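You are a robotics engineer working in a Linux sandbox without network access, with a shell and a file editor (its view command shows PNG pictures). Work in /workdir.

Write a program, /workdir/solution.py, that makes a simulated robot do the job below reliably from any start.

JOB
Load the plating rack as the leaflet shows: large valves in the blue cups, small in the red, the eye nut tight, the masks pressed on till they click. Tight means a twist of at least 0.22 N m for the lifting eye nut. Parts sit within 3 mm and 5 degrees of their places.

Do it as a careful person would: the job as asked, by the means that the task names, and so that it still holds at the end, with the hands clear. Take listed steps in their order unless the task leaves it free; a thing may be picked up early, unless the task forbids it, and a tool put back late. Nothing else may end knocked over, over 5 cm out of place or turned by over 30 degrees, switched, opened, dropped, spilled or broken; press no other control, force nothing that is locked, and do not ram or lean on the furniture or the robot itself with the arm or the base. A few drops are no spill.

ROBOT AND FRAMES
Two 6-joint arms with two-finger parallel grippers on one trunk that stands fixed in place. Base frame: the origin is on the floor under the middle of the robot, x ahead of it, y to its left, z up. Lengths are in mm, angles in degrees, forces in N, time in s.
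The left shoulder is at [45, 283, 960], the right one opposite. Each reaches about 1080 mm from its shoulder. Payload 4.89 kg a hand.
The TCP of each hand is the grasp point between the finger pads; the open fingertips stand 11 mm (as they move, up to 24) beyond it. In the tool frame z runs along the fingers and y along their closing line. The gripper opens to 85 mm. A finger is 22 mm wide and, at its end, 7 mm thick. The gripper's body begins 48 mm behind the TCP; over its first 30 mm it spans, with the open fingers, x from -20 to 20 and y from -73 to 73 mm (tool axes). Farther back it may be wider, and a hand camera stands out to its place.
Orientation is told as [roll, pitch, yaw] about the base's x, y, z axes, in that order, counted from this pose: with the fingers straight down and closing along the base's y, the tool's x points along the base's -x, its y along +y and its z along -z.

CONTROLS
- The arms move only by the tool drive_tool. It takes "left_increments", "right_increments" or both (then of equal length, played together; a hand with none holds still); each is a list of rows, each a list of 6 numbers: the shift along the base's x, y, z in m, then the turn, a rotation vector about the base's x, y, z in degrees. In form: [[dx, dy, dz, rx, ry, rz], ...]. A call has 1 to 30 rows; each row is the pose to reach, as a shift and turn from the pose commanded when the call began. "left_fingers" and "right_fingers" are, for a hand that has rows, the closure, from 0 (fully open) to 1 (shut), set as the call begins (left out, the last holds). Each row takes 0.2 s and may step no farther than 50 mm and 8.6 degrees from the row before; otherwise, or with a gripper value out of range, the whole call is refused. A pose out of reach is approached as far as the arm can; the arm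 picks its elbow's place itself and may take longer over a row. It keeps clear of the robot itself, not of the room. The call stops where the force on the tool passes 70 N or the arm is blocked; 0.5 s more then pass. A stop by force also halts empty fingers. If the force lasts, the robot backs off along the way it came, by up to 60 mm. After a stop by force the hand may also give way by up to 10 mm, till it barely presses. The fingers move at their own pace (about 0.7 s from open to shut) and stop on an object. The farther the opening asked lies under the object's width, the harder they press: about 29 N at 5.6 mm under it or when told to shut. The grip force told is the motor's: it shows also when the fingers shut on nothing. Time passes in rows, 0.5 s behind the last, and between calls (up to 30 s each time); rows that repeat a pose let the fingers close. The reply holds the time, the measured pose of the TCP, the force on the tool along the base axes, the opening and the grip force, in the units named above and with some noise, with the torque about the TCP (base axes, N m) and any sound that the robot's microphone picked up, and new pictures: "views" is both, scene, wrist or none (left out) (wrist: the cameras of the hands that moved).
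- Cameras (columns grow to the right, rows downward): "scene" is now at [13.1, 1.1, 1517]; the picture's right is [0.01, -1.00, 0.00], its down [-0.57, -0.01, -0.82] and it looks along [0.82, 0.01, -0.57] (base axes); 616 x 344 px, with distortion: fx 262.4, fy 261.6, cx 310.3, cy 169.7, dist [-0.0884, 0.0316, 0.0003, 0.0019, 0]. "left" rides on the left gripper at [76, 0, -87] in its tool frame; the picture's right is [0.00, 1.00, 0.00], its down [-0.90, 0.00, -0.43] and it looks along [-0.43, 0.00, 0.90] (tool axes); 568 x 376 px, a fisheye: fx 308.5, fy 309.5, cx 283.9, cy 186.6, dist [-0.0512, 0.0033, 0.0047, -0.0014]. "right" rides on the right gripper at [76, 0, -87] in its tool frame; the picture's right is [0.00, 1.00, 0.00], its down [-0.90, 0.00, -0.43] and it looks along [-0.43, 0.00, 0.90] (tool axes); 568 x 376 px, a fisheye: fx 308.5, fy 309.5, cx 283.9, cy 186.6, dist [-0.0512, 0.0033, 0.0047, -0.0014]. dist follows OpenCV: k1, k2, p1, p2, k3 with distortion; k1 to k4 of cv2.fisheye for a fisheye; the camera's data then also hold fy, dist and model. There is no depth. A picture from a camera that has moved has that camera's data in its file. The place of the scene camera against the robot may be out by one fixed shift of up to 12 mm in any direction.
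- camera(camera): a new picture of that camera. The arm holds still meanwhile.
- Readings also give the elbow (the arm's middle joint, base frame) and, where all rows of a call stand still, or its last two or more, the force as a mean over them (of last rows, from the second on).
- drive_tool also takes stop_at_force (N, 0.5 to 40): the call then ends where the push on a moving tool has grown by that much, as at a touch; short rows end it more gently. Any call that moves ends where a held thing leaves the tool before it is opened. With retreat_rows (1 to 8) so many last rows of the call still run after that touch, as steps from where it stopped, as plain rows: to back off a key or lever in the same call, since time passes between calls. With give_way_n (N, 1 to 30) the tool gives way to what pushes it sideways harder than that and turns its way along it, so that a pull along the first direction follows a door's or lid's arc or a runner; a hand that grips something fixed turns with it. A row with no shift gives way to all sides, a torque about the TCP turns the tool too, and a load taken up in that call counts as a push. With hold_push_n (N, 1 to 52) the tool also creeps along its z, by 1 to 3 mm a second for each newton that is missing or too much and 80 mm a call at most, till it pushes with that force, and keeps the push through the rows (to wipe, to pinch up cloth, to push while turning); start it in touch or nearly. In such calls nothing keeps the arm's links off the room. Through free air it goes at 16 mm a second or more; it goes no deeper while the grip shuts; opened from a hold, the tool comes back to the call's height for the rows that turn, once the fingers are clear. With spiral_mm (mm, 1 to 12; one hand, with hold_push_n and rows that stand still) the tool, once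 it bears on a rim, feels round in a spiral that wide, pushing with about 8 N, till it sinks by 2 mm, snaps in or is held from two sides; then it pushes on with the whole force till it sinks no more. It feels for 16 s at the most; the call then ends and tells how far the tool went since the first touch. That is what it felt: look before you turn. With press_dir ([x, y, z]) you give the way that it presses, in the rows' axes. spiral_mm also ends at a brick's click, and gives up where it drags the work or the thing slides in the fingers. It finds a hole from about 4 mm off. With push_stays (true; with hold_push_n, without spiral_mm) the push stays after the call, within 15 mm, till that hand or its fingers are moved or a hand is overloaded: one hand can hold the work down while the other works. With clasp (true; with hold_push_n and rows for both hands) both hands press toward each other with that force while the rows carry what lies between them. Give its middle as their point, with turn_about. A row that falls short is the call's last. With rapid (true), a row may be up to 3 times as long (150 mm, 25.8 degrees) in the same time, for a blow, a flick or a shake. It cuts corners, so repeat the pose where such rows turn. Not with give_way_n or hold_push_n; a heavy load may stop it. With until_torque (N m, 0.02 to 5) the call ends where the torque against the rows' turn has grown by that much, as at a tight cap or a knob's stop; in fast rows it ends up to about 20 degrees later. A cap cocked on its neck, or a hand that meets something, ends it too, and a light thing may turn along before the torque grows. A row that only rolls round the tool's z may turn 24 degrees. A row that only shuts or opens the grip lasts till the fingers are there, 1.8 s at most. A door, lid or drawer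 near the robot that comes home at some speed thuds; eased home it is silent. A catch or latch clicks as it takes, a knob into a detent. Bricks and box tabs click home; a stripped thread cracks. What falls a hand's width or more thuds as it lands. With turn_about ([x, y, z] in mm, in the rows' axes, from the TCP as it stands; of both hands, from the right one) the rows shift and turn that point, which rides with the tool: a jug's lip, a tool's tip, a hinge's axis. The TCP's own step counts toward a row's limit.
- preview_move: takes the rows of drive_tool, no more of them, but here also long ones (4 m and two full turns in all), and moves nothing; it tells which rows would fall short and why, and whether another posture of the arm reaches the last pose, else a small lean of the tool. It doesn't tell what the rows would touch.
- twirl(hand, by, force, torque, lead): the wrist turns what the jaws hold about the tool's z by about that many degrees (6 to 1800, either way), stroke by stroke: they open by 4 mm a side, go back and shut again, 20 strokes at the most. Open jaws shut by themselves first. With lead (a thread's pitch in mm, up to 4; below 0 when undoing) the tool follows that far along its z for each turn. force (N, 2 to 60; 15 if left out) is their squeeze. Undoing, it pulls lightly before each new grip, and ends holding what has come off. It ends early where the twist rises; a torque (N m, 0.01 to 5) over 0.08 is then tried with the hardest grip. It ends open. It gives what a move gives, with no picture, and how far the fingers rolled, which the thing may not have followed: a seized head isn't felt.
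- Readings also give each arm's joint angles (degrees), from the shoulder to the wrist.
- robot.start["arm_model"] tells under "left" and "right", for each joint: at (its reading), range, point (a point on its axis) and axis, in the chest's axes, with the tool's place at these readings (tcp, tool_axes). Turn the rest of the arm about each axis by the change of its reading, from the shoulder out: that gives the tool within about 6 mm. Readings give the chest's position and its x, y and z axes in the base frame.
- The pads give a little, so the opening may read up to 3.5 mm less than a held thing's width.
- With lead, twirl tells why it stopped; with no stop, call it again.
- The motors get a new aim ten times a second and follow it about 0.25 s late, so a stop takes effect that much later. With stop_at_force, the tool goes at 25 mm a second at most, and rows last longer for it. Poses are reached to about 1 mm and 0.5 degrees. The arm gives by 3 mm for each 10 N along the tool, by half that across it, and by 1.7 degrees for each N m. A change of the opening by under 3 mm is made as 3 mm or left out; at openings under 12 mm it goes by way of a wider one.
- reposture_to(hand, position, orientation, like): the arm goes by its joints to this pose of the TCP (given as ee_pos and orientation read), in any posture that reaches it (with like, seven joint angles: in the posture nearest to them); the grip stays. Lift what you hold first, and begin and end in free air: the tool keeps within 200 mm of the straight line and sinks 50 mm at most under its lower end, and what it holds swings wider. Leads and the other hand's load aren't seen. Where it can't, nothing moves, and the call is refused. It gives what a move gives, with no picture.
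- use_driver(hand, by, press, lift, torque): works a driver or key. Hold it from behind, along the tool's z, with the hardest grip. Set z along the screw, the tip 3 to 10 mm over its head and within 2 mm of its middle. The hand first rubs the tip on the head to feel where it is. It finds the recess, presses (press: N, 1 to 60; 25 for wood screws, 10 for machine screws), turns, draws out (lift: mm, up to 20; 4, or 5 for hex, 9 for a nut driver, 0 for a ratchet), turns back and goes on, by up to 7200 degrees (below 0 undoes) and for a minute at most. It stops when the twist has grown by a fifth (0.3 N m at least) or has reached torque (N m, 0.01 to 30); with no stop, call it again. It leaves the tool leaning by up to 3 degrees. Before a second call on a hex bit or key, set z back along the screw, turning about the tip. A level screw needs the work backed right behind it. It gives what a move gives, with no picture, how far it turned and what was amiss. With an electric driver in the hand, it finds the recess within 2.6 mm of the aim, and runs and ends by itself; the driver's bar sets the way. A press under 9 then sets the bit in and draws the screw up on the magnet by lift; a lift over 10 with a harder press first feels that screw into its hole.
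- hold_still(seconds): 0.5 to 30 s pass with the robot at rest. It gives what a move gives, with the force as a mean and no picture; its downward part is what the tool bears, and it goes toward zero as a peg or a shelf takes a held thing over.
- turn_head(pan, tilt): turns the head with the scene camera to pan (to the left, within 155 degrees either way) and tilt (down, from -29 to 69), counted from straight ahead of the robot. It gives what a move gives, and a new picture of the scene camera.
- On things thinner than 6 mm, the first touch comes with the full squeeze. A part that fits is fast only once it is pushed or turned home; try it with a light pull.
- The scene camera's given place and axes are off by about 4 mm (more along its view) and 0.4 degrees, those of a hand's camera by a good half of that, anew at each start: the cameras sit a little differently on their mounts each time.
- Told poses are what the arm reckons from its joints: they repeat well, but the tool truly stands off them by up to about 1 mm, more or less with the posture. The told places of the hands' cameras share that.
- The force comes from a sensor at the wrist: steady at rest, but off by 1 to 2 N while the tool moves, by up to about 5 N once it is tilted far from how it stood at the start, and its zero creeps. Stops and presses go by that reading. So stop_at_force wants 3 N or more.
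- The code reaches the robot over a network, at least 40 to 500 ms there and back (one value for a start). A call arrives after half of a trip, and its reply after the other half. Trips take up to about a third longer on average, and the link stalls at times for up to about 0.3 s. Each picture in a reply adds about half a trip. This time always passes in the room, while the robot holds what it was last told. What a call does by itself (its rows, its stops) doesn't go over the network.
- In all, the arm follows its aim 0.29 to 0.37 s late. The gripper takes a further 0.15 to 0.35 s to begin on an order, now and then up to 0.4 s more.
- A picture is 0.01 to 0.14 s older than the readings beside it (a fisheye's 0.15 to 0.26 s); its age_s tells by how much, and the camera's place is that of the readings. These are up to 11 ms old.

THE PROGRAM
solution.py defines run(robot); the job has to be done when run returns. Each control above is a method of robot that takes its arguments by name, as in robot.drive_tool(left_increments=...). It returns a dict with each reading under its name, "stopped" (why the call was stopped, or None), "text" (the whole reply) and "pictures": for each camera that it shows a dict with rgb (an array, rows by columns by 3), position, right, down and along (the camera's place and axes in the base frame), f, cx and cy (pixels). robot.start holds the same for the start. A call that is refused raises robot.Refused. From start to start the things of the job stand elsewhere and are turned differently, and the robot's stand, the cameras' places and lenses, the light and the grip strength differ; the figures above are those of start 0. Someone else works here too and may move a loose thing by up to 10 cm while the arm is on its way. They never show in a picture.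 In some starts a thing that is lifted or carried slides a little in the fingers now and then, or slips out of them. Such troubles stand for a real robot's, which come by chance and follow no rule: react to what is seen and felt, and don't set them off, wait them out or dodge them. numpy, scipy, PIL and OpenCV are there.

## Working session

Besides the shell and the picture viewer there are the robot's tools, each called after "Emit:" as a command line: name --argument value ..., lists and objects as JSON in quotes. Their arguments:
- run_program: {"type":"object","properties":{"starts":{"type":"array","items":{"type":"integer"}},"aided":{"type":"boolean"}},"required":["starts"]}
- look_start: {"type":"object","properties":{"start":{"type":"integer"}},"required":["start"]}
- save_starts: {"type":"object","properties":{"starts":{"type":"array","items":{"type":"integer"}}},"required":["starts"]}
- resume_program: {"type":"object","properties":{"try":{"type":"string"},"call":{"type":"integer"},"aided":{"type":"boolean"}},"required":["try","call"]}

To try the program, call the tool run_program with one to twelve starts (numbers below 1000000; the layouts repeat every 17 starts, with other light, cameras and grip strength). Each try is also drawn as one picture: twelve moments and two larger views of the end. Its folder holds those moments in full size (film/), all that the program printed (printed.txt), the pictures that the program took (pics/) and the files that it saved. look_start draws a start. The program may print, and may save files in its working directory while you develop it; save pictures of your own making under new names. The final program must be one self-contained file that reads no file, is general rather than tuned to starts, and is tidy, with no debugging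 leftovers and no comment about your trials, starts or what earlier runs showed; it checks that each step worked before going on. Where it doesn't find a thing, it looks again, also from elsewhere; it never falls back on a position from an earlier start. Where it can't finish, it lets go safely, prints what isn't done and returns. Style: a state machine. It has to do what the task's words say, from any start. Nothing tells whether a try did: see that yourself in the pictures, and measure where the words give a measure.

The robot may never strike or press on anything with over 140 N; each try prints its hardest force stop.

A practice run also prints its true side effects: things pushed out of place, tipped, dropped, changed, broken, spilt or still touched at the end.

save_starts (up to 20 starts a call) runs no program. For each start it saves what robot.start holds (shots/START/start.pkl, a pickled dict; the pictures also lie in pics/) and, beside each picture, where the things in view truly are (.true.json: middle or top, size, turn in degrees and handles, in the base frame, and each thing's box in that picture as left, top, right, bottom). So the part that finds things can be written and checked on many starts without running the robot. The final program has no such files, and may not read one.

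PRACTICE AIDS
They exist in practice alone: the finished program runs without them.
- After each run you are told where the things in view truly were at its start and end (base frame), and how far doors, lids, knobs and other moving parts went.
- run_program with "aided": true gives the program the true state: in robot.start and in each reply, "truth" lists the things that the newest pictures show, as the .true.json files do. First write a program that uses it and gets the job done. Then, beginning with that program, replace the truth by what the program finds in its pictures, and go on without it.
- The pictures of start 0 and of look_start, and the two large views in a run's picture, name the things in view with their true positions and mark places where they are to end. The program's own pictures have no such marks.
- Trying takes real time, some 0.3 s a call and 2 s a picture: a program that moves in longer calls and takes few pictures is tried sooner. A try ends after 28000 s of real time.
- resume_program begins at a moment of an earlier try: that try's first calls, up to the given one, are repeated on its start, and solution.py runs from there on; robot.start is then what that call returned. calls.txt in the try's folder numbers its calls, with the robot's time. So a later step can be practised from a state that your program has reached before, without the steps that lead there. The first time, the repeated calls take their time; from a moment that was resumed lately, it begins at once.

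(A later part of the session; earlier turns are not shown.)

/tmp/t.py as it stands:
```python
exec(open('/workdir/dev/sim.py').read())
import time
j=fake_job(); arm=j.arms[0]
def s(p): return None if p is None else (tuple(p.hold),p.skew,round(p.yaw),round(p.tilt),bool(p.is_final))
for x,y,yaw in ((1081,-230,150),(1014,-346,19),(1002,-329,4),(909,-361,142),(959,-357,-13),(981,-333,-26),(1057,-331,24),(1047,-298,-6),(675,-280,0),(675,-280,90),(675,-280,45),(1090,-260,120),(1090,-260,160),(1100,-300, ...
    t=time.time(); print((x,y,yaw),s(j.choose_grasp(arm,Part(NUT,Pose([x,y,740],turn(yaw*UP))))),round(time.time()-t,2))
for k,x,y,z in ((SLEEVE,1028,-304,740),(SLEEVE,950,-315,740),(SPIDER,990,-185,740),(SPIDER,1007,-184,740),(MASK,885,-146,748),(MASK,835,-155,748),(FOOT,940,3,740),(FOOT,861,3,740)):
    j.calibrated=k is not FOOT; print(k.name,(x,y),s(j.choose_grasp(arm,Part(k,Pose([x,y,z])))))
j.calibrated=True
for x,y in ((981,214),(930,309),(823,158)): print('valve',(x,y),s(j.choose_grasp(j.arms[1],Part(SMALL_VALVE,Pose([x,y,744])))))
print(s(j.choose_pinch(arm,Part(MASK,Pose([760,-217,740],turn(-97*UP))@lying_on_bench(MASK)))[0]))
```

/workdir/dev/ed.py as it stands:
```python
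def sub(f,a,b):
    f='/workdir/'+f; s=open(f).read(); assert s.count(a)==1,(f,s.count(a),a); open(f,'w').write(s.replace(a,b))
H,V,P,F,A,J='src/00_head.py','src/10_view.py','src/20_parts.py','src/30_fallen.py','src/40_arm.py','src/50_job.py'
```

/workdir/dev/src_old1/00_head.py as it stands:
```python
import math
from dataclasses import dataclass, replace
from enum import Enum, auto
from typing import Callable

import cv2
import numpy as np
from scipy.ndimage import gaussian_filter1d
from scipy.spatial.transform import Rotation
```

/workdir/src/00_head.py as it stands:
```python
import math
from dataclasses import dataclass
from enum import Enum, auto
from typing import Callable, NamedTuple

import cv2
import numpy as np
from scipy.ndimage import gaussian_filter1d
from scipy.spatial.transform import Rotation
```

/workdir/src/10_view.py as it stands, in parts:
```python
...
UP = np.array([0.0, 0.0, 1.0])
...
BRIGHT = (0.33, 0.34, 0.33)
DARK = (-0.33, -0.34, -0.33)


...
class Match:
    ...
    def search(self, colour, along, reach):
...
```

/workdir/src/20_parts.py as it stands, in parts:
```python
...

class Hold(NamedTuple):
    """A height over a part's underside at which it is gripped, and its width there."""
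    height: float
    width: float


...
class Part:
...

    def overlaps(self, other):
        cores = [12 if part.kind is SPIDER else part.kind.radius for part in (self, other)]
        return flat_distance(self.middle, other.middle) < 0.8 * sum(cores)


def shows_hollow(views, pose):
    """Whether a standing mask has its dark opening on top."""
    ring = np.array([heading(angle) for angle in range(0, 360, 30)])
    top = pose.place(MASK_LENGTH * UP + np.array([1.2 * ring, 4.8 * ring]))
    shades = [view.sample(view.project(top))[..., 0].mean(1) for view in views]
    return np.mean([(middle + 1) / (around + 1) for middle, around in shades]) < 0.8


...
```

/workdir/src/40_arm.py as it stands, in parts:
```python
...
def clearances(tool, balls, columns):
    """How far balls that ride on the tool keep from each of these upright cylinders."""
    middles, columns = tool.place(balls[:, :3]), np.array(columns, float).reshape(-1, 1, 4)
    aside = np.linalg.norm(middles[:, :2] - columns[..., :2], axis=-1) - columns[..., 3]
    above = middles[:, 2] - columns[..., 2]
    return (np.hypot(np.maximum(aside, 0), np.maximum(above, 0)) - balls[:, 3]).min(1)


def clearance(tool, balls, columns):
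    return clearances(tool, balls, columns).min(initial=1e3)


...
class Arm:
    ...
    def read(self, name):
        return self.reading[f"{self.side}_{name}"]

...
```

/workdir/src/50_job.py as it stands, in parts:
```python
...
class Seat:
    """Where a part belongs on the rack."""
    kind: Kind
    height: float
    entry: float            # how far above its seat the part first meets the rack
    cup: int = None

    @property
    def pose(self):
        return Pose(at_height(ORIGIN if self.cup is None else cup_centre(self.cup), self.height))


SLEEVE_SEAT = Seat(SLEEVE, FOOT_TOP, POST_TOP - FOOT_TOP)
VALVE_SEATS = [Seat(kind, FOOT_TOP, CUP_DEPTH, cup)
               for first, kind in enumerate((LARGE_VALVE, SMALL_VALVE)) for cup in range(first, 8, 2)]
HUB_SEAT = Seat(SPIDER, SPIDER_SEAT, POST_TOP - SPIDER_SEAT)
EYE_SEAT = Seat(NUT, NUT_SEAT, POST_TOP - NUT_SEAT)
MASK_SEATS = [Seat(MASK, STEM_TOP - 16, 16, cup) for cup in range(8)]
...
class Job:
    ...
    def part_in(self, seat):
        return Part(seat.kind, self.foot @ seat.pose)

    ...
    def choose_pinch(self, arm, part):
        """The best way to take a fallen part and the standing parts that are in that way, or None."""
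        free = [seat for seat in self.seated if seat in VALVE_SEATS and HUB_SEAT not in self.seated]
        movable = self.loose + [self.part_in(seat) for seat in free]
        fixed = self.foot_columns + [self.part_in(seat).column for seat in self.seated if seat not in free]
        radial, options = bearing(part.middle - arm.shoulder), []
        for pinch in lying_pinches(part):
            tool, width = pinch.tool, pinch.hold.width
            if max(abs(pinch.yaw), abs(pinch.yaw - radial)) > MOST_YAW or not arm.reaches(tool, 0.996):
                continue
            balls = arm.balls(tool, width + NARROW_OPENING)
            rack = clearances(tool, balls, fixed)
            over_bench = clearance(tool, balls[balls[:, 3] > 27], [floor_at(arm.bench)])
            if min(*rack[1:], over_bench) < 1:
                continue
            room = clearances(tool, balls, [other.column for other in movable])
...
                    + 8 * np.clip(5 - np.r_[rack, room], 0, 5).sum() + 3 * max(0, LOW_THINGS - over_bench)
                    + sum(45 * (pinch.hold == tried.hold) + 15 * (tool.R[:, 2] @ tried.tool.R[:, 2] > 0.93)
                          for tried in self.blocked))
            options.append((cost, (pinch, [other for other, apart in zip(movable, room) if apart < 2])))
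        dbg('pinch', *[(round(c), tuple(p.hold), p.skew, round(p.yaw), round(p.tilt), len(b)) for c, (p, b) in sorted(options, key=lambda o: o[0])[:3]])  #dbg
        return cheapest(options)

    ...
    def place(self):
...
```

```bash
cd /workdir; grep -n "column" src/*.py
```

```text
src/10_view.py:55:    """A rigid placement: point p and axes R (columns)."""
src/20_parts.py:276:    def column(self):
src/40_arm.py:31:def clearances(tool, balls, columns):
src/40_arm.py:33:    middles, columns = tool.place(balls[:, :3]), np.array(columns, float).reshape(-1, 1, 4)
src/40_arm.py:34:    aside = np.linalg.norm(middles[:, :2] - columns[..., :2], axis=-1) - columns[..., 3]
src/40_arm.py:35:    above = middles[:, 2] - columns[..., 2]
src/40_arm.py:39:def clearance(tool, balls, columns):
src/40_arm.py:40:    return clearances(tool, balls, columns).min(initial=1e3)
src/50_job.py:185:    def foot_columns(self):
src/50_job.py:194:        return self.foot_columns + [part.column for part in (*others, *map(self.part_in, self.seated))]
src/50_job.py:325:        fixed = self.foot_columns + [self.part_in(seat).column for seat in self.seated if seat not in free]
src/50_job.py:336:            room = clearances(tool, balls, [other.column for other in movable])
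src/50_job.py:397:                x, y, _, radius = Part(arm.kind, pose).column
src/50_job.py:411:        tallest = max((other.column[2] for other in self.loose if other.pose.p[1] * arm.outward > 0), default=0)
```

```bash
cd /workdir; python - <<'EOF'
exec(open('/workdir/dev/ed.py').read())
sub(P,'''    def overlaps(self, other):''','''    @property
    def columns(self):
        """Upright cylinders that cover it more closely."""
        if not self.has_fallen:
            return [self.column]
        radius = self.kind.radius
        axis = self.pose.place(np.linspace(radius / 2, self.kind.height - radius / 2, 5)[:, None] * UP)
        return [(x, y, z + radius, radius) for x, y, z in axis]

    def overlaps(self, other):''')
sub(P,'''class Hold(NamedTuple):''','''class Hold(NamedTuple):''')
sub(P,'''def shows_hollow(''','''def columns_of(parts):
    return [column for part in parts for column in part.columns]


def shows_hollow(''')
sub(J,'''self.foot_columns + [part.column for part in (*others, *map(self.part_in, self.seated))]''','''self.foot_columns + columns_of([*others, *map(self.part_in, self.seated)])''')
sub(J,'''        fixed = self.foot_columns + [self.part_in(seat).column for seat in self.seated if seat not in free]
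''','''        fixed = self.foot_columns + columns_of(self.part_in(seat) for seat in self.seated if seat not in free)
        lying = columns_of(other for other in self.fallen if not other.overlaps(part))
''')
sub(J,'''            room = clearances(tool, balls, [other.column for other in movable])
''','''            room = clearances(tool, balls, [other.column for other in movable])
            tight = np.clip(5 - np.r_[rack, room, clearance(tool, balls, lying)], 0, 5).sum()
''')
sub(J,'''+ 8 * np.clip(5 - np.r_[rack, room], 0, 5).sum() + 3''','''+ 8 * tight + 3''')
sub(V,'DARK = (-0.33, -0.34, -0.33)\n','')
EOF
sed -n '/def choose_pinch/,/def clear_away/p' src/50_job.py; python /tmp/t.py | tail -2; grep -n "DARK" dev/lib.py dev/kv.py | head -3
```

```text
    def choose_pinch(self, arm, part):
        """The best way to take a fallen part and the standing parts that are in that way, or None."""
        free = [seat for seat in self.seated if seat in VALVE_SEATS and HUB_SEAT not in self.seated]
        movable = self.loose + [self.part_in(seat) for seat in free]
        fixed = self.foot_columns + columns_of(self.part_in(seat) for seat in self.seated if seat not in free)
        lying = columns_of(other for other in self.fallen if not other.overlaps(part))
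        radial, options = bearing(part.middle - arm.shoulder), []
        for pinch in lying_pinches(part):
            tool, width = pinch.tool, pinch.hold.width
            if max(abs(pinch.yaw), abs(pinch.yaw - radial)) > MOST_YAW or not arm.reaches(tool, 0.996):
                continue
            balls = arm.balls(tool, width + NARROW_OPENING)
            rack = clearances(tool, balls, fixed)
            over_bench = clearance(tool, balls[balls[:, 3] > 27], [floor_at(arm.bench)])
            if min(*rack[1:], over_bench) < 1:
                continue
            room = clearances(tool, balls, [other.column for other in movable])
            tight = np.clip(5 - np.r_[rack, room, clearance(tool, balls, lying)], 0, 5).sum()
            cost = (0.3 * pinch.tilt + 3 * FALLEN[part.kind].holds.index(pinch.hold) + 2 * abs(pinch.skew)
                    + (25 + 10 * self.setbacks) * (not can_stand(tool.inverse() @ pinch.pose, width))
                    + 8 * tight + 3 * max(0, LOW_THINGS - over_bench)
                    + sum(45 * (pinch.hold == tried.hold) + 15 * (tool.R[:, 2] @ tried.tool.R[:, 2] > 0.93)
                          for tried in self.blocked))
            options.append((cost, (pinch, [other for other, apart in zip(movable, room) if apart < 2])))
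        dbg('pinch', *[(round(c), tuple(p.hold), p.skew, round(p.yaw), round(p.tilt), len(b)) for c, (p, b) in sorted(options, key=lambda o: o[0])[:3]])  #dbg
        return cheapest(options)

    def clear_away(self, arm, part):
pinch (10, (17.5, 13), 0, 83, 35, 0) (14, (17.5, 13), 0, -97, 45, 0) (15, (17.5, 13), 0, -97, 50, 0)
((17.5, 13), 0, 83, 35, False)
```

```bash
cd /workdir; python dev/build.py final; python dev/names.py | grep -v "unused local"; awk 'length>120 {print FNR": "length}' solution.py; python dev/build.py dev calls=2000 wall=7000; rm -rf dev/src_old6; cp -r src dev/src_old6
```

```text
1794 lines
unused {'STEM_TOP', 'run'}
unused methods set()
1916 lines
```

Emit:
run_program --starts '[102,121,123,124,126,127,128,129,131,133,134,135]'

```text
start 102: the program ran to its end; ended at 1184 s after 665 calls; force stops 0; side effects: none; picture: runs/026_start102/film.png
truly, at the start (base frame, mm): plating rack foot middle [861.0, 9.0, 798.0], turned -91.0 degrees; unplated intake valve middle [851.0, 328.0, 796.0], turned -62.0 degrees; unplated exhaust valve middle [903.0, 233.0, 796.0], turned -62.0 degrees; unplated intake valve middle [930.0, 309.0, 796.0], turned -62.0 degrees; unplated exhaust valve middle [877.0, 281.0, 796.0], turned -62.0 degrees; unplated intake valve middle [929.0, 186.0, 796.0], turned -62.0 degrees; unplated exhaust valve middle [904.0, 357.0, 796.0], turned -62.0 degrees; unplated intake valve middle [956.0, 262.0, 796.0], turned -62.0 degrees; unplated exhaust valve middle [981.0, 214.0, 796.0], turned -62.0 degrees; spacer sleeve middle [935.0, -350.0, 769.0], turned -72.0 degrees; stem spider middle [967.0, -179.0, 757.0], turned -88.0 degrees; tip mask middle [835.0, -155.0, 759.0], turned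 -90.0 degrees; tip mask middle [844.0, -204.0, 759.0], turned -98.0 degrees; tip mask middle [845.0, -242.0, 759.0], turned -121.0 degrees; tip mask middle [833.0, -286.0, 759.0], turned -92.0 degrees; tip mask middle [877.0, -144.0, 759.0], turned -95.0 degrees
truly, at the end (base frame, mm): plating rack foot middle [693.0, 1.0, 798.0], turned -91.0 degrees; unplated intake valve middle [714.0, -55.0, 804.0], turned -74.0 degrees; unplated exhaust valve middle [638.0, 25.0, 804.0], turned -69.0 degrees; unplated intake valve middle [749.0, 22.0, 804.0], turned -74.0 degrees; unplated exhaust valve middle [717.0, 56.0, 804.0], turned -71.0 degrees; unplated intake valve middle [637.0, -20.0, 804.0], turned -66.0 degrees; unplated exhaust valve middle [748.0, -24.0, 804.0], turned -76.0 degrees; unplated intake valve middle [672.0, 56.0, 804.0], turned -126.0 degrees; unplated exhaust valve middle [669.0, -54.0, 804.0], turned -70.0 degrees; spacer sleeve middle [693.0, 1.0, 781.0], turned -57.0 degrees; stem spider middle [693.0, 0.0, 827.0], turned -92.0 degrees; tip mask middle [672.0, 56.0, 851.0], turned -177.0 degrees; tip mask middle [749.0, 22.0, 851.0], turned -107.0 degrees; tip mask middle [638.0, 25.0, 851.0], turned -157.0 degrees; tip mask middle [717.0, 56.0, 851.0], turned -35.0 degrees; tip mask middle [669.0, -54.0, 851.0], turned -56.0 degrees
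PLACE: the large valve does not go into its seat
The rack is loaded.
calls 665 wall 1478

start 121: the program ran to its end; ended at 1187 s after 587 calls; force stops 0; side effects: none; picture: runs/026_start121/film.png
truly, at the start (base frame, mm): plating rack foot middle [921.0, 12.0, 798.0], turned -84.0 degrees; unplated intake valve middle [839.0, 360.0, 796.0], turned -111.0 degrees; unplated exhaust valve middle [800.0, 260.0, 796.0], turned -111.0 degrees; unplated intake valve middle [876.0, 288.0, 796.0], turned -111.0 degrees; unplated exhaust valve middle [820.0, 310.0, 796.0], turned -111.0 degrees; unplated intake valve middle [781.0, 209.0, 796.0], turned -111.0 degrees; unplated exhaust valve middle [895.0, 338.0, 796.0], turned -111.0 degrees; unplated intake valve middle [856.0, 238.0, 796.0], turned -111.0 degrees; unplated exhaust valve middle [836.0, 187.0, 796.0], turned -111.0 degrees; spacer sleeve middle [833.0, -343.0, 769.0], turned -65.0 degrees; stem spider middle [999.0, -185.0, 757.0], turned -81.0 degrees; tip mask middle [835.0, -155.0, 759.0], turned -90.0 degrees; tip mask middle [826.0, -189.0, 759.0], turned -92.0 degrees; tip mask middle [825.0, -234.0, 759.0], turned -88.0 degrees; tip mask middle [835.0, -275.0, 759.0], turned -90.0 degrees; tip mask middle [873.0, -145.0, 759.0], turned -77.0 degrees
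truly, at the end (base frame, mm): plating rack foot middle [689.0, 1.0, 798.0], turned -84.0 degrees; unplated intake valve middle [718.0, -52.0, 804.0], turned -127.0 degrees; unplated exhaust valve middle [707.0, 59.0, 804.0], turned -121.0 degrees; unplated intake valve middle [662.0, 54.0, 804.0], turned -122.0 degrees; unplated exhaust valve middle [672.0, -56.0, 804.0], turned -123.0 degrees; unplated intake valve middle [743.0, 30.0, 804.0], turned -116.0 degrees; unplated exhaust valve middle [747.0, -16.0, 804.0], turned -126.0 degrees; unplated intake valve middle [636.0, -27.0, 804.0], turned -120.0 degrees; unplated exhaust valve middle [632.0, 19.0, 804.0], turned -115.0 degrees; spacer sleeve middle [689.0, 1.0, 781.0], turned -51.0 degrees; stem spider middle [690.0, 1.0, 827.0], turned -85.0 degrees; tip mask middle [707.0, 59.0, 851.0], turned -35.0 degrees; tip mask middle [743.0, 30.0, 851.0], turned -6.0 degrees; tip mask middle [662.0, 54.0, 851.0], turned -163.0 degrees; tip mask middle [636.0, -27.0, 851.0], turned -84.0 degrees; tip mask middle [747.0, -16.0, 851.0], turned -116.0 degrees
The rack is loaded.
calls 587 wall 1441

start 123: the program ran to its end; ended at 1081 s after 603 calls; force stops 0; side effects: none; picture: runs/026_start123/film.png
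truly, at the start (base frame, mm): plating rack foot middle [918.0, 0.0, 798.0], turned -88.0 degrees; unplated intake valve middle [856.0, 366.0, 796.0], turned -87.0 degrees; unplated exhaust valve middle [862.0, 259.0, 796.0], turned -87.0 degrees; unplated intake valve middle [919.0, 316.0, 796.0], turned -87.0 degrees; unplated exhaust valve middle [859.0, 312.0, 796.0], turned -87.0 degrees; unplated intake valve middle [865.0, 205.0, 796.0], turned -87.0 degrees; unplated exhaust valve middle [916.0, 370.0, 796.0], turned -87.0 degrees; unplated intake valve middle [922.0, 262.0, 796.0], turned -87.0 degrees; unplated exhaust valve middle [925.0, 208.0, 796.0], turned -87.0 degrees; spacer sleeve middle [876.0, -333.0, 769.0], turned -78.0 degrees; stem spider middle [993.0, -192.0, 757.0], turned -85.0 degrees; tip mask middle [842.0, -143.0, 759.0], turned -92.0 degrees; tip mask middle [839.0, -183.0, 759.0], turned -82.0 degrees; tip mask middle [828.0, -221.0, 759.0], turned -94.0 degrees; tip mask middle [828.0, -281.0, 759.0], turned -81.0 degrees; tip mask middle [875.0, -155.0, 759.0], turned -90.0 degrees
truly, at the end (base frame, mm): plating rack foot middle [691.0, 1.0, 798.0], turned -89.0 degrees; unplated intake valve middle [715.0, -54.0, 804.0], turned -102.0 degrees; unplated exhaust valve middle [635.0, 22.0, 804.0], turned -96.0 degrees; unplated intake valve middle [667.0, 56.0, 804.0], turned -100.0 degrees; unplated exhaust valve middle [712.0, 56.0, 804.0], turned -99.0 degrees; unplated intake valve middle [746.0, 25.0, 804.0], turned -92.0 degrees; unplated exhaust valve middle [747.0, -21.0, 804.0], turned -103.0 degrees; unplated intake valve middle [636.0, -23.0, 804.0], turned -97.0 degrees; unplated exhaust valve middle [669.0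, -55.0, 804.0], turned -93.0 degrees; spacer sleeve middle [691.0, 1.0, 781.0], turned -64.0 degrees; stem spider middle [691.0, 0.0, 827.0], turned -89.0 degrees; tip mask middle [712.0, 56.0, 851.0], turned -43.0 degrees; tip mask middle [746.0, 25.0, 851.0], turned -76.0 degrees; tip mask middle [635.0, 22.0, 851.0], turned -129.0 degrees; tip mask middle [667.0, 56.0, 851.0], turned -173.0 degrees; tip mask middle [636.0, -23.0, 851.0], turned -83.0 degrees
The rack is loaded.
calls 603 wall 1426

start 124: the program ran to its end; ended at 1433 s after 822 calls; force stops 0; side effects: none; picture: runs/026_start124/film.png
truly, at the start (base frame, mm): plating rack foot middle [924.0, -1.0, 798.0], turned -85.0 degrees; unplated intake valve middle [794.0, 322.0, 796.0], turned -90.0 degrees; unplated exhaust valve middle [794.0, 214.0, 796.0], turned -90.0 degrees; unplated intake valve middle [854.0, 268.0, 796.0], turned -90.0 degrees; unplated exhaust valve middle [794.0, 268.0, 796.0], turned -90.0 degrees; unplated intake valve middle [794.0, 160.0, 796.0], turned -90.0 degrees; unplated exhaust valve middle [854.0, 322.0, 796.0], turned -90.0 degrees; unplated intake valve middle [854.0, 214.0, 796.0], turned -90.0 degrees; unplated exhaust valve middle [854.0, 160.0, 796.0], turned -90.0 degrees; spacer sleeve middle [1028.0, -304.0, 769.0], turned -102.0 degrees; stem spider middle [991.0, -185.0, 757.0], turned -80.0 degrees; tip mask middle [828.0, -144.0, 759.0], turned -93.0 degrees; tip mask middle [847.0, -179.0, 759.0], turned -92.0 degrees; tip mask middle [832.0, -246.0, 759.0], turned -95.0 degrees; tip mask middle [834.0, -275.0, 759.0], turned -84.0 degrees; tip mask middle [884.0, -146.0, 759.0], turned -96.0 degrees
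truly, at the end (base frame, mm): plating rack foot middle [660.0, 52.0, 798.0], turned -86.0 degrees; unplated intake valve middle [607.0, 26.0, 804.0], turned -101.0 degrees; unplated exhaust valve middle [680.0, 109.0, 804.0], turned -95.0 degrees; unplated intake valve middle [687.0, -1.0, 804.0], turned -158.0 degrees; unplated exhaust valve middle [641.0, -4.0, 804.0], turned -98.0 degrees; unplated intake valve middle [714.0, 79.0, 804.0], turned -90.0 degrees; unplated exhaust valve middle [604.0, 71.0, 804.0], turned -100.0 degrees; unplated intake valve middle [634.0, 107.0, 804.0], turned -95.0 degrees; unplated exhaust valve middle [717.0, 33.0, 804.0], turned -91.0 degrees; spacer sleeve middle [660.0, 53.0, 781.0], turned -106.0 degrees; stem spider middle [660.0, 53.0, 827.0], turned -86.0 degrees; tip mask middle [634.0, 107.0, 851.0], turned -177.0 degrees; tip mask middle [680.0, 109.0, 851.0], turned -24.0 degrees; tip mask middle [714.0, 79.0, 851.0], turned -141.0 degrees; tip mask middle [687.0, -1.0, 851.0], turned -158.0 degrees; tip mask middle [604.0, 71.0, 851.0], turned -131.0 degrees
PLACE: the part has slipped out of the fingers
PLACE: the large valve does not go into its seat
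The rack is loaded.
calls 822 wall 1694

start 126: the program ran to its end; ended at 1389 s after 743 calls; force stops 0; side effects: none; picture: runs/026_start126/film.png
truly, at the start (base frame, mm): plating rack foot middle [897.0, 3.0, 798.0], turned -97.0 degrees; unplated intake valve middle [813.0, 347.0, 796.0], turned -91.0 degrees; unplated exhaust valve middle [811.0, 239.0, 796.0], turned -91.0 degrees; unplated intake valve middle [872.0, 292.0, 796.0], turned -91.0 degrees; unplated exhaust valve middle [812.0, 293.0, 796.0], turned -91.0 degrees; unplated intake valve middle [810.0, 185.0, 796.0], turned -91.0 degrees; unplated exhaust valve middle [873.0, 346.0, 796.0], turned -91.0 degrees; unplated intake valve middle [871.0, 238.0, 796.0], turned -91.0 degrees; unplated exhaust valve middle [870.0, 184.0, 796.0], turned -91.0 degrees; spacer sleeve middle [913.0, -323.0, 769.0], turned -93.0 degrees; stem spider middle [987.0, -190.0, 757.0], turned -83.0 degrees; tip mask middle [835.0, -155.0, 759.0], turned -90.0 degrees; tip mask middle [845.0, -196.0, 759.0], turned -95.0 degrees; tip mask middle [831.0, -246.0, 759.0], turned -93.0 degrees; tip mask middle [831.0, -283.0, 759.0], turned -83.0 degrees; tip mask middle [884.0, -145.0, 759.0], turned -93.0 degrees
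truly, at the end (base frame, mm): plating rack foot middle [691.0, 0.0, 798.0], turned -97.0 degrees; unplated intake valve middle [707.0, -58.0, 804.0], turned -107.0 degrees; unplated exhaust valve middle [639.0, 30.0, 804.0], turned -98.0 degrees; unplated intake valve middle [749.0, 17.0, 804.0], turned -101.0 degrees; unplated exhaust valve middle [661.0, -52.0, 804.0], turned -101.0 degrees; unplated intake valve middle [675.0, 59.0, 804.0], turned -94.0 degrees; unplated exhaust valve middle [743.0, -29.0, 804.0], turned -106.0 degrees; unplated intake valve middle [633.0, -15.0, 804.0], turned -171.0 degrees; unplated exhaust valve middle [721.0, 53.0, 804.0], turned -94.0 degrees; spacer sleeve middle [691.0, 1.0, 781.0], turned -80.0 degrees; stem spider middle [691.0, 1.0, 827.0], turned 172.0 degrees; tip mask middle [707.0, -58.0, 851.0], turned 168.0 degrees; tip mask middle [675.0, 59.0, 851.0], turned -171.0 degrees; tip mask middle [749.0, 17.0, 851.0], turned -97.0 degrees; tip mask middle [721.0, 53.0, 851.0], turned -42.0 degrees; tip mask middle [633.0, -15.0, 851.0], turned -96.0 degrees
PLACE: the part has slipped out of the fingers
PLACE: the spider does not go onto the post
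The rack is loaded.
calls 743 wall 1669

start 127: the program ran to its end; ended at 967 s after 562 calls; force stops 0; side effects: none; picture: runs/026_start127/film.png
truly, at the start (base frame, mm): plating rack foot middle [898.0, 2.0, 798.0], turned -89.0 degrees; unplated intake valve middle [877.0, 363.0, 796.0], turned -109.0 degrees; unplated exhaust valve middle [841.0, 261.0, 796.0], turned -109.0 degrees; unplated intake valve middle [916.0, 292.0, 796.0], turned -109.0 degrees; unplated exhaust valve middle [859.0, 312.0, 796.0], turned -109.0 degrees; unplated intake valve middle [823.0, 210.0, 796.0], turned -109.0 degrees; unplated exhaust valve middle [933.0, 343.0, 796.0], turned -109.0 degrees; unplated intake valve middle [898.0, 241.0, 796.0], turned -109.0 degrees; unplated exhaust valve middle [880.0, 190.0, 796.0], turned -109.0 degrees; spacer sleeve middle [821.0, -342.0, 769.0], turned -89.0 degrees; stem spider middle [990.0, -172.0, 757.0], turned -88.0 degrees; tip mask middle [835.0, -155.0, 759.0], turned -90.0 degrees; tip mask middle [835.0, -195.0, 759.0], turned -90.0 degrees; tip mask middle [846.0, -244.0, 759.0], turned -87.0 degrees; tip mask middle [835.0, -287.0, 759.0], turned -91.0 degrees; tip mask middle [869.0, -145.0, 759.0], turned -88.0 degrees
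truly, at the end (base frame, mm): plating rack foot middle [685.0, -2.0, 798.0], turned -93.0 degrees; unplated intake valve middle [705.0, -58.0, 804.0], turned -125.0 degrees; unplated exhaust valve middle [631.0, 24.0, 804.0], turned -118.0 degrees; unplated intake valve middle [629.0, -21.0, 804.0], turned -121.0 degrees; unplated exhaust valve middle [659.0, -56.0, 804.0], turned -121.0 degrees; unplated intake valve middle [742.0, 17.0, 804.0], turned -114.0 degrees; unplated exhaust valve middle [739.0, -28.0, 804.0], turned -124.0 degrees; unplated intake valve middle [666.0, 54.0, 804.0], turned -118.0 degrees; unplated exhaust valve middle [711.0, 52.0, 804.0], turned -114.0 degrees; spacer sleeve middle [685.0, -2.0, 781.0], turned -75.0 degrees; stem spider middle [685.0, -2.0, 827.0], turned -94.0 degrees; tip mask middle [742.0, 17.0, 851.0], turned -89.0 degrees; tip mask middle [666.0, 54.0, 851.0], turned -177.0 degrees; tip mask middle [631.0, 24.0, 851.0], turned -126.0 degrees; tip mask middle [739.0, -28.0, 851.0], turned -126.0 degrees; tip mask middle [629.0, -21.0, 851.0], turned -87.0 degrees
The rack is loaded.
calls 562 wall 1277

start 128: the program ran to its end; ended at 1306 s after 654 calls; force stops 0; side effects: none; picture: runs/026_start128/film.png
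truly, at the start (base frame, mm): plating rack foot middle [873.0, 9.0, 798.0], turned -94.0 degrees; unplated intake valve middle [835.0, 339.0, 796.0], turned -81.0 degrees; unplated exhaust valve middle [851.0, 233.0, 796.0], turned -81.0 degrees; unplated intake valve middle [902.0, 295.0, 796.0], turned -81.0 degrees; unplated exhaust valve middle [843.0, 286.0, 796.0], turned -81.0 degrees; unplated intake valve middle [859.0, 179.0, 796.0], turned -81.0 degrees; unplated exhaust valve middle [894.0, 348.0, 796.0], turned -81.0 degrees; unplated intake valve middle [911.0, 242.0, 796.0], turned -81.0 degrees; unplated exhaust valve middle [919.0, 188.0, 796.0], turned -81.0 degrees; spacer sleeve middle [871.0, -340.0, 769.0], turned -70.0 degrees; stem spider middle [982.0, -193.0, 757.0], turned -83.0 degrees; tip mask middle [834.0, -155.0, 759.0], turned -94.0 degrees; tip mask middle [839.0, -206.0, 759.0], turned -88.0 degrees; tip mask middle [841.0, -242.0, 759.0], turned -85.0 degrees; tip mask middle [835.0, -275.0, 759.0], turned -90.0 degrees; tip mask middle [864.0, -155.0, 759.0], turned -98.0 degrees
truly, at the end (base frame, mm): plating rack foot middle [691.0, 0.0, 798.0], turned -96.0 degrees; unplated intake valve middle [674.0, 58.0, 804.0], turned -171.0 degrees; unplated exhaust valve middle [639.0, 29.0, 804.0], turned -89.0 degrees; unplated intake valve middle [633.0, -17.0, 804.0], turned -94.0 degrees; unplated exhaust valve middle [663.0, -52.0, 804.0], turned -93.0 degrees; unplated intake valve middle [748.0, 18.0, 804.0], turned -85.0 degrees; unplated exhaust valve middle [744.0, -28.0, 804.0], turned -96.0 degrees; unplated intake valve middle [708.0, -57.0, 804.0], turned -91.0 degrees; unplated exhaust valve middle [719.0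, 53.0, 804.0], turned -87.0 degrees; spacer sleeve middle [691.0, 0.0, 781.0], turned -56.0 degrees; stem spider middle [691.0, 0.0, 827.0], turned -96.0 degrees; tip mask middle [748.0, 18.0, 851.0], turned -96.0 degrees; tip mask middle [719.0, 53.0, 851.0], turned -71.0 degrees; tip mask middle [633.0, -17.0, 851.0], turned -81.0 degrees; tip mask middle [639.0, 29.0, 851.0], turned -156.0 degrees; tip mask middle [744.0, -28.0, 851.0], turned -144.0 degrees
PLACE: the part has slipped out of the fingers
PLACE: the part has slipped out of the fingers
The rack is loaded.
calls 654 wall 1513

start 129: the program ran to its end; ended at 1202 s after 631 calls; force stops 0; side effects: none; picture: runs/026_start129/film.png
truly, at the start (base frame, mm): plating rack foot middle [875.0, 8.0, 798.0], turned -85.0 degrees; unplated intake valve middle [864.0, 320.0, 796.0], turned -85.0 degrees; unplated exhaust valve middle [874.0, 213.0, 796.0], turned -85.0 degrees; unplated intake valve middle [929.0, 272.0, 796.0], turned -85.0 degrees; unplated exhaust valve middle [869.0, 266.0, 796.0], turned -85.0 degrees; unplated intake valve middle [879.0, 159.0, 796.0], turned -85.0 degrees; unplated exhaust valve middle [924.0, 326.0, 796.0], turned -85.0 degrees; unplated intake valve middle [934.0, 218.0, 796.0], turned -85.0 degrees; unplated exhaust valve middle [939.0, 165.0, 796.0], turned -85.0 degrees; spacer sleeve middle [1024.0, -284.0, 769.0], turned -106.0 degrees; stem spider middle [1004.0, -177.0, 757.0], turned -88.0 degrees; tip mask middle [833.0, -142.0, 759.0], turned -90.0 degrees; tip mask middle [833.0, -185.0, 759.0], turned -94.0 degrees; tip mask middle [834.0, -214.0, 759.0], turned -91.0 degrees; tip mask middle [835.0, -275.0, 759.0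], turned -90.0 degrees; tip mask middle [871.0, -146.0, 759.0], turned -85.0 degrees
truly, at the end (base frame, mm): plating rack foot middle [689.0, 4.0, 798.0], turned -81.0 degrees; unplated intake valve middle [720.0, -47.0, 804.0], turned -98.0 degrees; unplated exhaust valve middle [631.0, 18.0, 804.0], turned -90.0 degrees; unplated intake valve middle [638.0, -27.0, 804.0], turned -95.0 degrees; unplated exhaust valve middle [674.0, -54.0, 804.0], turned -94.0 degrees; unplated intake valve middle [740.0, 35.0, 804.0], turned -88.0 degrees; unplated exhaust valve middle [747.0, -10.0, 804.0], turned -99.0 degrees; unplated intake valve middle [658.0, 55.0, 804.0], turned -92.0 degrees; unplated exhaust valve middle [703.0, 62.0, 804.0], turned -90.0 degrees; spacer sleeve middle [689.0, 4.0, 781.0], turned -106.0 degrees; stem spider middle [689.0, 4.0, 827.0], turned -82.0 degrees; tip mask middle [638.0, -27.0, 851.0], turned -74.0 degrees; tip mask middle [658.0, 55.0, 851.0], turned -170.0 degrees; tip mask middle [703.0, 62.0, 851.0], turned -90.0 degrees; tip mask middle [631.0, 18.0, 851.0], turned -130.0 degrees; tip mask middle [674.0, -54.0, 851.0], turned -26.0 degrees
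CALIBRATE: the looks at the foot do not agree
The rack is loaded.
calls 631 wall 1483

start 131: the program ran to its end; ended at 1118 s after 602 calls; force stops 0; side effects: none; picture: runs/026_start131/film.png
truly, at the start (base frame, mm): plating rack foot middle [918.0, 0.0, 798.0], turned -92.0 degrees; unplated intake valve middle [879.0, 348.0, 796.0], turned -113.0 degrees; unplated exhaust valve middle [837.0, 249.0, 796.0], turned -113.0 degrees; unplated intake valve middle [914.0, 275.0, 796.0], turned -113.0 degrees; unplated exhaust valve middle [858.0, 299.0, 796.0], turned -113.0 degrees; unplated intake valve middle [817.0, 199.0, 796.0], turned -113.0 degrees; unplated exhaust valve middle [935.0, 325.0, 796.0], turned -113.0 degrees; unplated intake valve middle [893.0, 226.0, 796.0], turned -113.0 degrees; unplated exhaust valve middle [872.0, 176.0, 796.0], turned -113.0 degrees; spacer sleeve middle [874.0, -345.0, 769.0], turned -96.0 degrees; stem spider middle [1033.0, -197.0, 757.0], turned -86.0 degrees; tip mask middle [835.0, -155.0, 759.0], turned -90.0 degrees; tip mask middle [825.0, -193.0, 759.0], turned -94.0 degrees; tip mask middle [828.0, -241.0, 759.0], turned -102.0 degrees; tip mask middle [835.0, -275.0, 759.0], turned -90.0 degrees; tip mask middle [875.0, -155.0, 759.0], turned -90.0 degrees
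truly, at the end (base frame, mm): plating rack foot middle [689.0, 0.0, 798.0], turned -92.0 degrees; unplated intake valve middle [668.0, 56.0, 804.0], turned -128.0 degrees; unplated exhaust valve middle [714.0, 55.0, 804.0], turned -120.0 degrees; unplated intake valve middle [710.0, -56.0, 804.0], turned -123.0 degrees; unplated exhaust valve middle [664.0, -54.0, 804.0], turned -124.0 degrees; unplated intake valve middle [745.0, 21.0, 804.0], turned -117.0 degrees; unplated exhaust valve middle [744.0, -24.0, 804.0], turned -127.0 degrees; unplated intake valve middle [633.0, -20.0, 804.0], turned -120.0 degrees; unplated exhaust valve middle [635.0, 25.0, 804.0], turned -117.0 degrees; spacer sleeve middle [689.0, 0.0, 781.0], turned -82.0 degrees; stem spider middle [689.0, 0.0, 827.0], turned -92.0 degrees; tip mask middle [714.0, 55.0, 851.0], turned -43.0 degrees; tip mask middle [745.0, 21.0, 851.0], turned -89.0 degrees; tip mask middle [668.0, 56.0, 851.0], turned -138.0 degrees; tip mask middle [664.0, -54.0, 851.0], turned -35.0 degrees; tip mask middle [633.0, -20.0, 851.0], turned -106.0 degrees
The rack is loaded.
calls 602 wall 1368

start 133: the program ran to its end; ended at 1702 s after 831 calls; force stops 0; side effects: none; picture: runs/026_start133/film.png
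truly, at the start (base frame, mm): plating rack foot middle [862.0, -1.0, 798.0], turned -89.0 degrees; unplated intake valve middle [814.0, 334.0, 796.0], turned -104.0 degrees; unplated exhaust valve middle [788.0, 229.0, 796.0], turned -104.0 degrees; unplated intake valve middle [859.0, 267.0, 796.0], turned -104.0 degrees; unplated exhaust valve middle [801.0, 281.0, 796.0], turned -104.0 degrees; unplated intake valve middle [775.0, 177.0, 796.0], turned -104.0 degrees; unplated exhaust valve middle [872.0, 319.0, 796.0], turned -104.0 degrees; unplated intake valve middle [846.0, 215.0, 796.0], turned -104.0 degrees; unplated exhaust valve middle [833.0, 162.0, 796.0], turned -104.0 degrees; spacer sleeve middle [985.0, -304.0, 769.0], turned -88.0 degrees; stem spider middle [977.0, -187.0, 757.0], turned -84.0 degrees; tip mask middle [837.0, -145.0, 759.0], turned -82.0 degrees; tip mask middle [843.0, -187.0, 759.0], turned -82.0 degrees; tip mask middle [846.0, -234.0, 759.0], turned -90.0 degrees; tip mask middle [835.0, -275.0, 759.0], turned -90.0 degrees; tip mask middle [866.0, -152.0, 759.0], turned -91.0 degrees
truly, at the end (base frame, mm): plating rack foot middle [691.0, 0.0, 798.0], turned -91.0 degrees; unplated intake valve middle [713.0, -55.0, 804.0], turned -118.0 degrees; unplated exhaust valve middle [714.0, 56.0, 804.0], turned -109.0 degrees; unplated intake valve middle [669.0, 56.0, 804.0], turned -114.0 degrees; unplated exhaust valve middle [746.0, -23.0, 804.0], turned -114.0 degrees; unplated intake valve middle [746.0, 23.0, 804.0], turned -105.0 degrees; unplated exhaust valve middle [667.0, -54.0, 804.0], turned -122.0 degrees; unplated intake valve middle [635.0, -21.0, 804.0], turned -109.0 degrees; unplated exhaust valve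 middle [636.0, 24.0, 804.0], turned -105.0 degrees; spacer sleeve middle [690.0, 0.0, 781.0], turned -76.0 degrees; stem spider middle [691.0, 0.0, 827.0], turned -91.0 degrees; tip mask middle [746.0, 23.0, 851.0], turned -80.0 degrees; tip mask middle [669.0, 56.0, 851.0], turned -168.0 degrees; tip mask middle [746.0, -23.0, 851.0], turned 4.0 degrees; tip mask middle [714.0, 56.0, 851.0], turned -34.0 degrees; tip mask middle [636.0, 24.0, 851.0], turned 152.0 degrees
PLACE: the eye nut's thread has not caught
PLACE: the part has slipped out of the fingers
STAND_UP: the part has slipped out of the fingers
The rack is loaded.
calls 831 wall 1905

start 134: the program ran to its end; ended at 1767 s after 875 calls; force stops 0; side effects: none; picture: runs/026_start134/film.png
truly, at the start (base frame, mm): plating rack foot middle [921.0, 10.0, 798.0], turned -84.0 degrees; unplated intake valve middle [882.0, 350.0, 796.0], turned -118.0 degrees; unplated exhaust valve middle [831.0, 254.0, 796.0], turned -118.0 degrees; unplated intake valve middle [909.0, 274.0, 796.0], turned -118.0 degrees; unplated exhaust valve middle [856.0, 302.0, 796.0], turned -118.0 degrees; unplated intake valve middle [805.0, 207.0, 796.0], turned -118.0 degrees; unplated exhaust valve middle [935.0, 321.0, 796.0], turned -118.0 degrees; unplated intake valve middle [884.0, 226.0, 796.0], turned -118.0 degrees; unplated exhaust valve middle [858.0, 179.0, 796.0], turned -118.0 degrees; spacer sleeve middle [939.0, -342.0, 769.0], turned -88.0 degrees; stem spider middle [978.0, -188.0, 757.0], turned -82.0 degrees; tip mask middle [835.0, -155.0, 759.0], turned -90.0 degrees; tip mask middle [835.0, -195.0, 759.0], turned -90.0 degrees; tip mask middle [832.0, -224.0,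 759.0], turned -91.0 degrees; tip mask middle [824.0, -274.0, 759.0], turned -95.0 degrees; tip mask middle [875.0, -155.0, 759.0], turned -90.0 degrees
truly, at the end (base frame, mm): plating rack foot middle [684.0, -3.0, 798.0], turned -84.0 degrees; unplated intake valve middle [713.0, -56.0, 804.0], turned 174.0 degrees; unplated exhaust valve middle [626.0, 14.0, 804.0], turned -126.0 degrees; unplated intake valve middle [736.0, 25.0, 804.0], turned -128.0 degrees; unplated exhaust valve middle [667.0, -61.0, 804.0], turned -129.0 degrees; unplated intake valve middle [655.0, 50.0, 804.0], turned -122.0 degrees; unplated exhaust valve middle [741.0, -20.0, 804.0], turned -130.0 degrees; unplated intake valve middle [631.0, -32.0, 804.0], turned 173.0 degrees; unplated exhaust valve middle [700.0, 54.0, 804.0], turned -122.0 degrees; spacer sleeve middle [684.0, -3.0, 781.0], turned -73.0 degrees; stem spider middle [684.0, -3.0, 827.0], turned -84.0 degrees; tip mask middle [631.0, -32.0, 851.0], turned -80.0 degrees; tip mask middle [736.0, 25.0, 851.0], turned -122.0 degrees; tip mask middle [626.0, 14.0, 851.0], turned -125.0 degrees; tip mask middle [700.0, 54.0, 851.0], turned -107.0 degrees; tip mask middle [655.0, 50.0, 851.0], turned -169.0 degrees
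PLACE: the large valve does not go into its seat
PLACE: the large valve does not go into its seat
PLACE: the part has slipped out of the fingers
The rack is loaded.
calls 875 wall 1905

start 135: the program ran to its end; ended at 1093 s after 607 calls; force stops 0; side effects: none; picture: runs/026_start135/film.png
truly, at the start (base frame, mm): plating rack foot middle [863.0, 6.0, 798.0], turned -81.0 degrees; unplated intake valve middle [905.0, 346.0, 796.0], turned -120.0 degrees; unplated exhaust valve middle [851.0, 253.0, 796.0], turned -120.0 degrees; unplated intake valve middle [930.0, 270.0, 796.0], turned -120.0 degrees; unplated exhaust valve middle [878.0, 299.0, 796.0], turned -120.0 degrees; unplated intake valve middle [825.0, 206.0, 796.0], turned -120.0 degrees; unplated exhaust valve middle [957.0, 316.0, 796.0], turned -120.0 degrees; unplated intake valve middle [903.0, 223.0, 796.0], turned -120.0 degrees; unplated exhaust valve middle [877.0, 176.0, 796.0], turned -120.0 degrees; spacer sleeve middle [915.0, -333.0, 769.0], turned -121.0 degrees; stem spider middle [990.0, -182.0, 757.0], turned -81.0 degrees; tip mask middle [844.0, -152.0, 759.0], turned -88.0 degrees; tip mask middle [835.0, -195.0, 759.0], turned -90.0 degrees; tip mask middle [836.0, -246.0, 759.0], turned -89.0 degrees; tip mask middle [844.0, -281.0, 759.0], turned -98.0 degrees; tip mask middle [883.0, -148.0, 759.0], turned -99.0 degrees
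truly, at the end (base frame, mm): plating rack foot middle [687.0, -1.0, 798.0], turned -80.0 degrees; unplated intake valve middle [636.0, -33.0, 804.0], turned -134.0 degrees; unplated exhaust valve middle [673.0, -59.0, 804.0], turned -128.0 degrees; unplated intake valve middle [719.0, -52.0, 804.0], turned -129.0 degrees; unplated exhaust valve middle [700.0, 58.0, 804.0], turned -131.0 degrees; unplated intake valve middle [655.0, 50.0, 804.0], turned -123.0 degrees; unplated exhaust valve middle [745.0, -14.0, 804.0], turned -132.0 degrees; unplated intake valve middle [738.0, 31.0, 804.0], turned -127.0 degrees; unplated exhaust valve middle [629.0, 12.0, 804.0], turned -123.0 degrees; spacer sleeve middle [686.0, -1.0, 781.0], turned -106.0 degrees; stem spider middle [686.0, -1.0, 827.0], turned -81.0 degrees; tip mask middle [636.0, -33.0, 851.0], turned -76.0 degrees; tip mask middle [738.0, 31.0, 851.0], turned -75.0 degrees; tip mask middle [700.0, 58.0, 851.0], turned 0.0 degrees; tip mask middle [629.0, 12.0, 851.0], turned -121.0 degrees; tip mask middle [719.0, -52.0, 851.0], turned -180.0 degrees
PLACE: the large valve does not go into its seat
RECOVER: the part has slipped out of the fingers
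The rack is loaded.
calls 607 wall 1369
```

```bash
cd /workdir; cat > dev/audit.py <<'EOF'
import sys,re,glob
for d in sorted(glob.glob(f'/workdir/runs/{sys.argv[1]}_*')):
    L=open(d+'/log.txt').read().split('\n')
    a=max(i for i,l in enumerate(L) if 'STATE TIGHTEN' in l); b=next(i for i in range(a+1,len(L)) if 'STATE' in L[i])
    tz=[float(m[1]) for l in L[a:b] if (m:=re.search(r' Tz ([-\d.]+)',l))]
    rolls=[i for i in range(a,b) if 'until_t' in L[i]]
    idle=float([m for l in L[a:rolls[-1]] if (m:=re.search(r' Tz ([-\d.]+)',l))][-1][1])
    touch=[l.split()[2] for l in L[a:b] if '] touch' in l]
    snaps=sum(1 for l in L[b:] if re.search(r'snap|click',l) and 'TROUBLE' not in l)
    tops=[]
    for i,l in enumerate(L):
        if 'STATE CHECK' in l and int(l.split()[3])>=11:
            j=max(k for k in range(i) if 'STATE PRESS' in L[k]); t=[x for x in L[j:i] if 'mask top' in x]
            tops.append('pre' if not t else ('c' if t[-1].split()[-1]=='True' else 'NOCLICK')+re.findall(r'[-\d.]+',t[-1].split('mask top')[1])[2][:4])
    F=max(sum(float(x)**2 for x in m[1].split(','))**.5 for l in L if (m:=re.search(r' F \[([^]]*)\]',l)))
    sounds={re.sub(r'[\d.]+','',l.split('heard')[1])[:30] for l in L if 'heard' in l}
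    print(d[-8:],f'twist {max(tz)-idle:.2f}','top',*touch,'snaps',snaps,*tops,f'F{F:.0f}',len(sounds))
EOF
python dev/audit.py 026; python dev/audit.py 024 2>&1 | tail -6; grep -h -o "heard.*" runs/026_*/log.txt | sed 's/[0-9.]\+//g' | sort | uniq -c | sort -rn | head
python - <<'EOF'
import cv2,glob,numpy as np
ims=[]
for d in sorted(glob.glob('/workdir/runs/026_*')):
    f=sorted(glob.glob(d+'/film/*'))
    if not ims: print([x.split('/')[-1] for x in f], len(glob.glob(d+'/pics/*.png')))
    ims.append(1)
EOF
```

```text
start102 twist 0.36 top -0.06 snaps 8 c-0.7 c-1.1 c-0.8 c-0.5 c-0.6 c-1.2 c-0.8 c-0.9 F36 1
start121 twist 0.34 top 0.84 snaps 8 c-0.7 c-0.6 c-0.3 c-0.1 c-0.2 c0.17 c-0.1 c-0.2 F36 1
start123 twist 0.36 top -0.33 snaps 8 c-0.6 c-0.8 c-1.1 c-0.8 c-1.2 c-0.9 c-0.6 c-0.5 F35 1
start124 twist 0.43 top 0.3 snaps 8 c-0.3 c-0.9 c-0.6 c-0.1 c-0.7 c-0.3 c-0.3 c-0.4 F37 2
start126 twist 0.44 top -0.08 snaps 8 c-0.1 c-1.0 c-0.7 c-0.8 c-0.6 c-0.6 c-0.3 c-0.5 F37 1
start127 twist 0.45 top 0.46 snaps 8 c-0.4 c0.05 c-0.9 c-0.4 c0.04 c-0.5 c-0.6 c-0.3 F36 1
start128 twist 0.43 top 0.25 snaps 8 c-0.4 c-0.4 c-0.1 c-0.3 c-0.2 c-0.7 c-0.4 c-0.5 F36 1
start129 twist 0.34 top 0.46 snaps 8 c-0.1 c-0.5 c-0.5 c-0.2 c-0.6 c-0.2 c-0.6 c-0.3 F36 1
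start131 twist 0.38 top 0.22 snaps 8 c0.06 c-0.3 c-0.5 c-0.5 c-0.6 c-0.5 c-0.0 c-0.1 F37 1
start133 twist 0.51 top 0.69 snaps 8 c-0.2 c-0.2 c0. c-0.1 c-0.3 c0.09 c-0.5 c-0.2 F38 1
start134 twist 0.44 top -0.06 snaps 8 c-0.7 c-0.6 c-1.0 c-0.4 c-0.8 c-0.4 c-0.8 c-0.7 F36 2
start135 twist 0.37 top 0.43 snaps 8 c-0.1 c-0.6 c-0.1 c-0.1 c-0.2 c-0.7 c-0.0 c-0.1 F38 1
Traceback (most recent call last):
  File "/workdir/dev/audit.py", line 4, in <module>
    a=max(i for i,l in enumerate(L) if 'STATE TIGHTEN' in l); b=next(i for i in range(a+1,len(L)) if 'STATE' in L[i])
ValueError: max() iterable argument is empty
     96 heard: snap
      2 heard: thud
['00_0s.png', '01_45s.png', '02_91s.png', '03_137s.png', '04_193s.png', '05_271s.png', '06_366s.png', '07_506s.png', '08_703s.png', '09_873s.png', '10_1023s.png', '11_1184s.png'] 131
```

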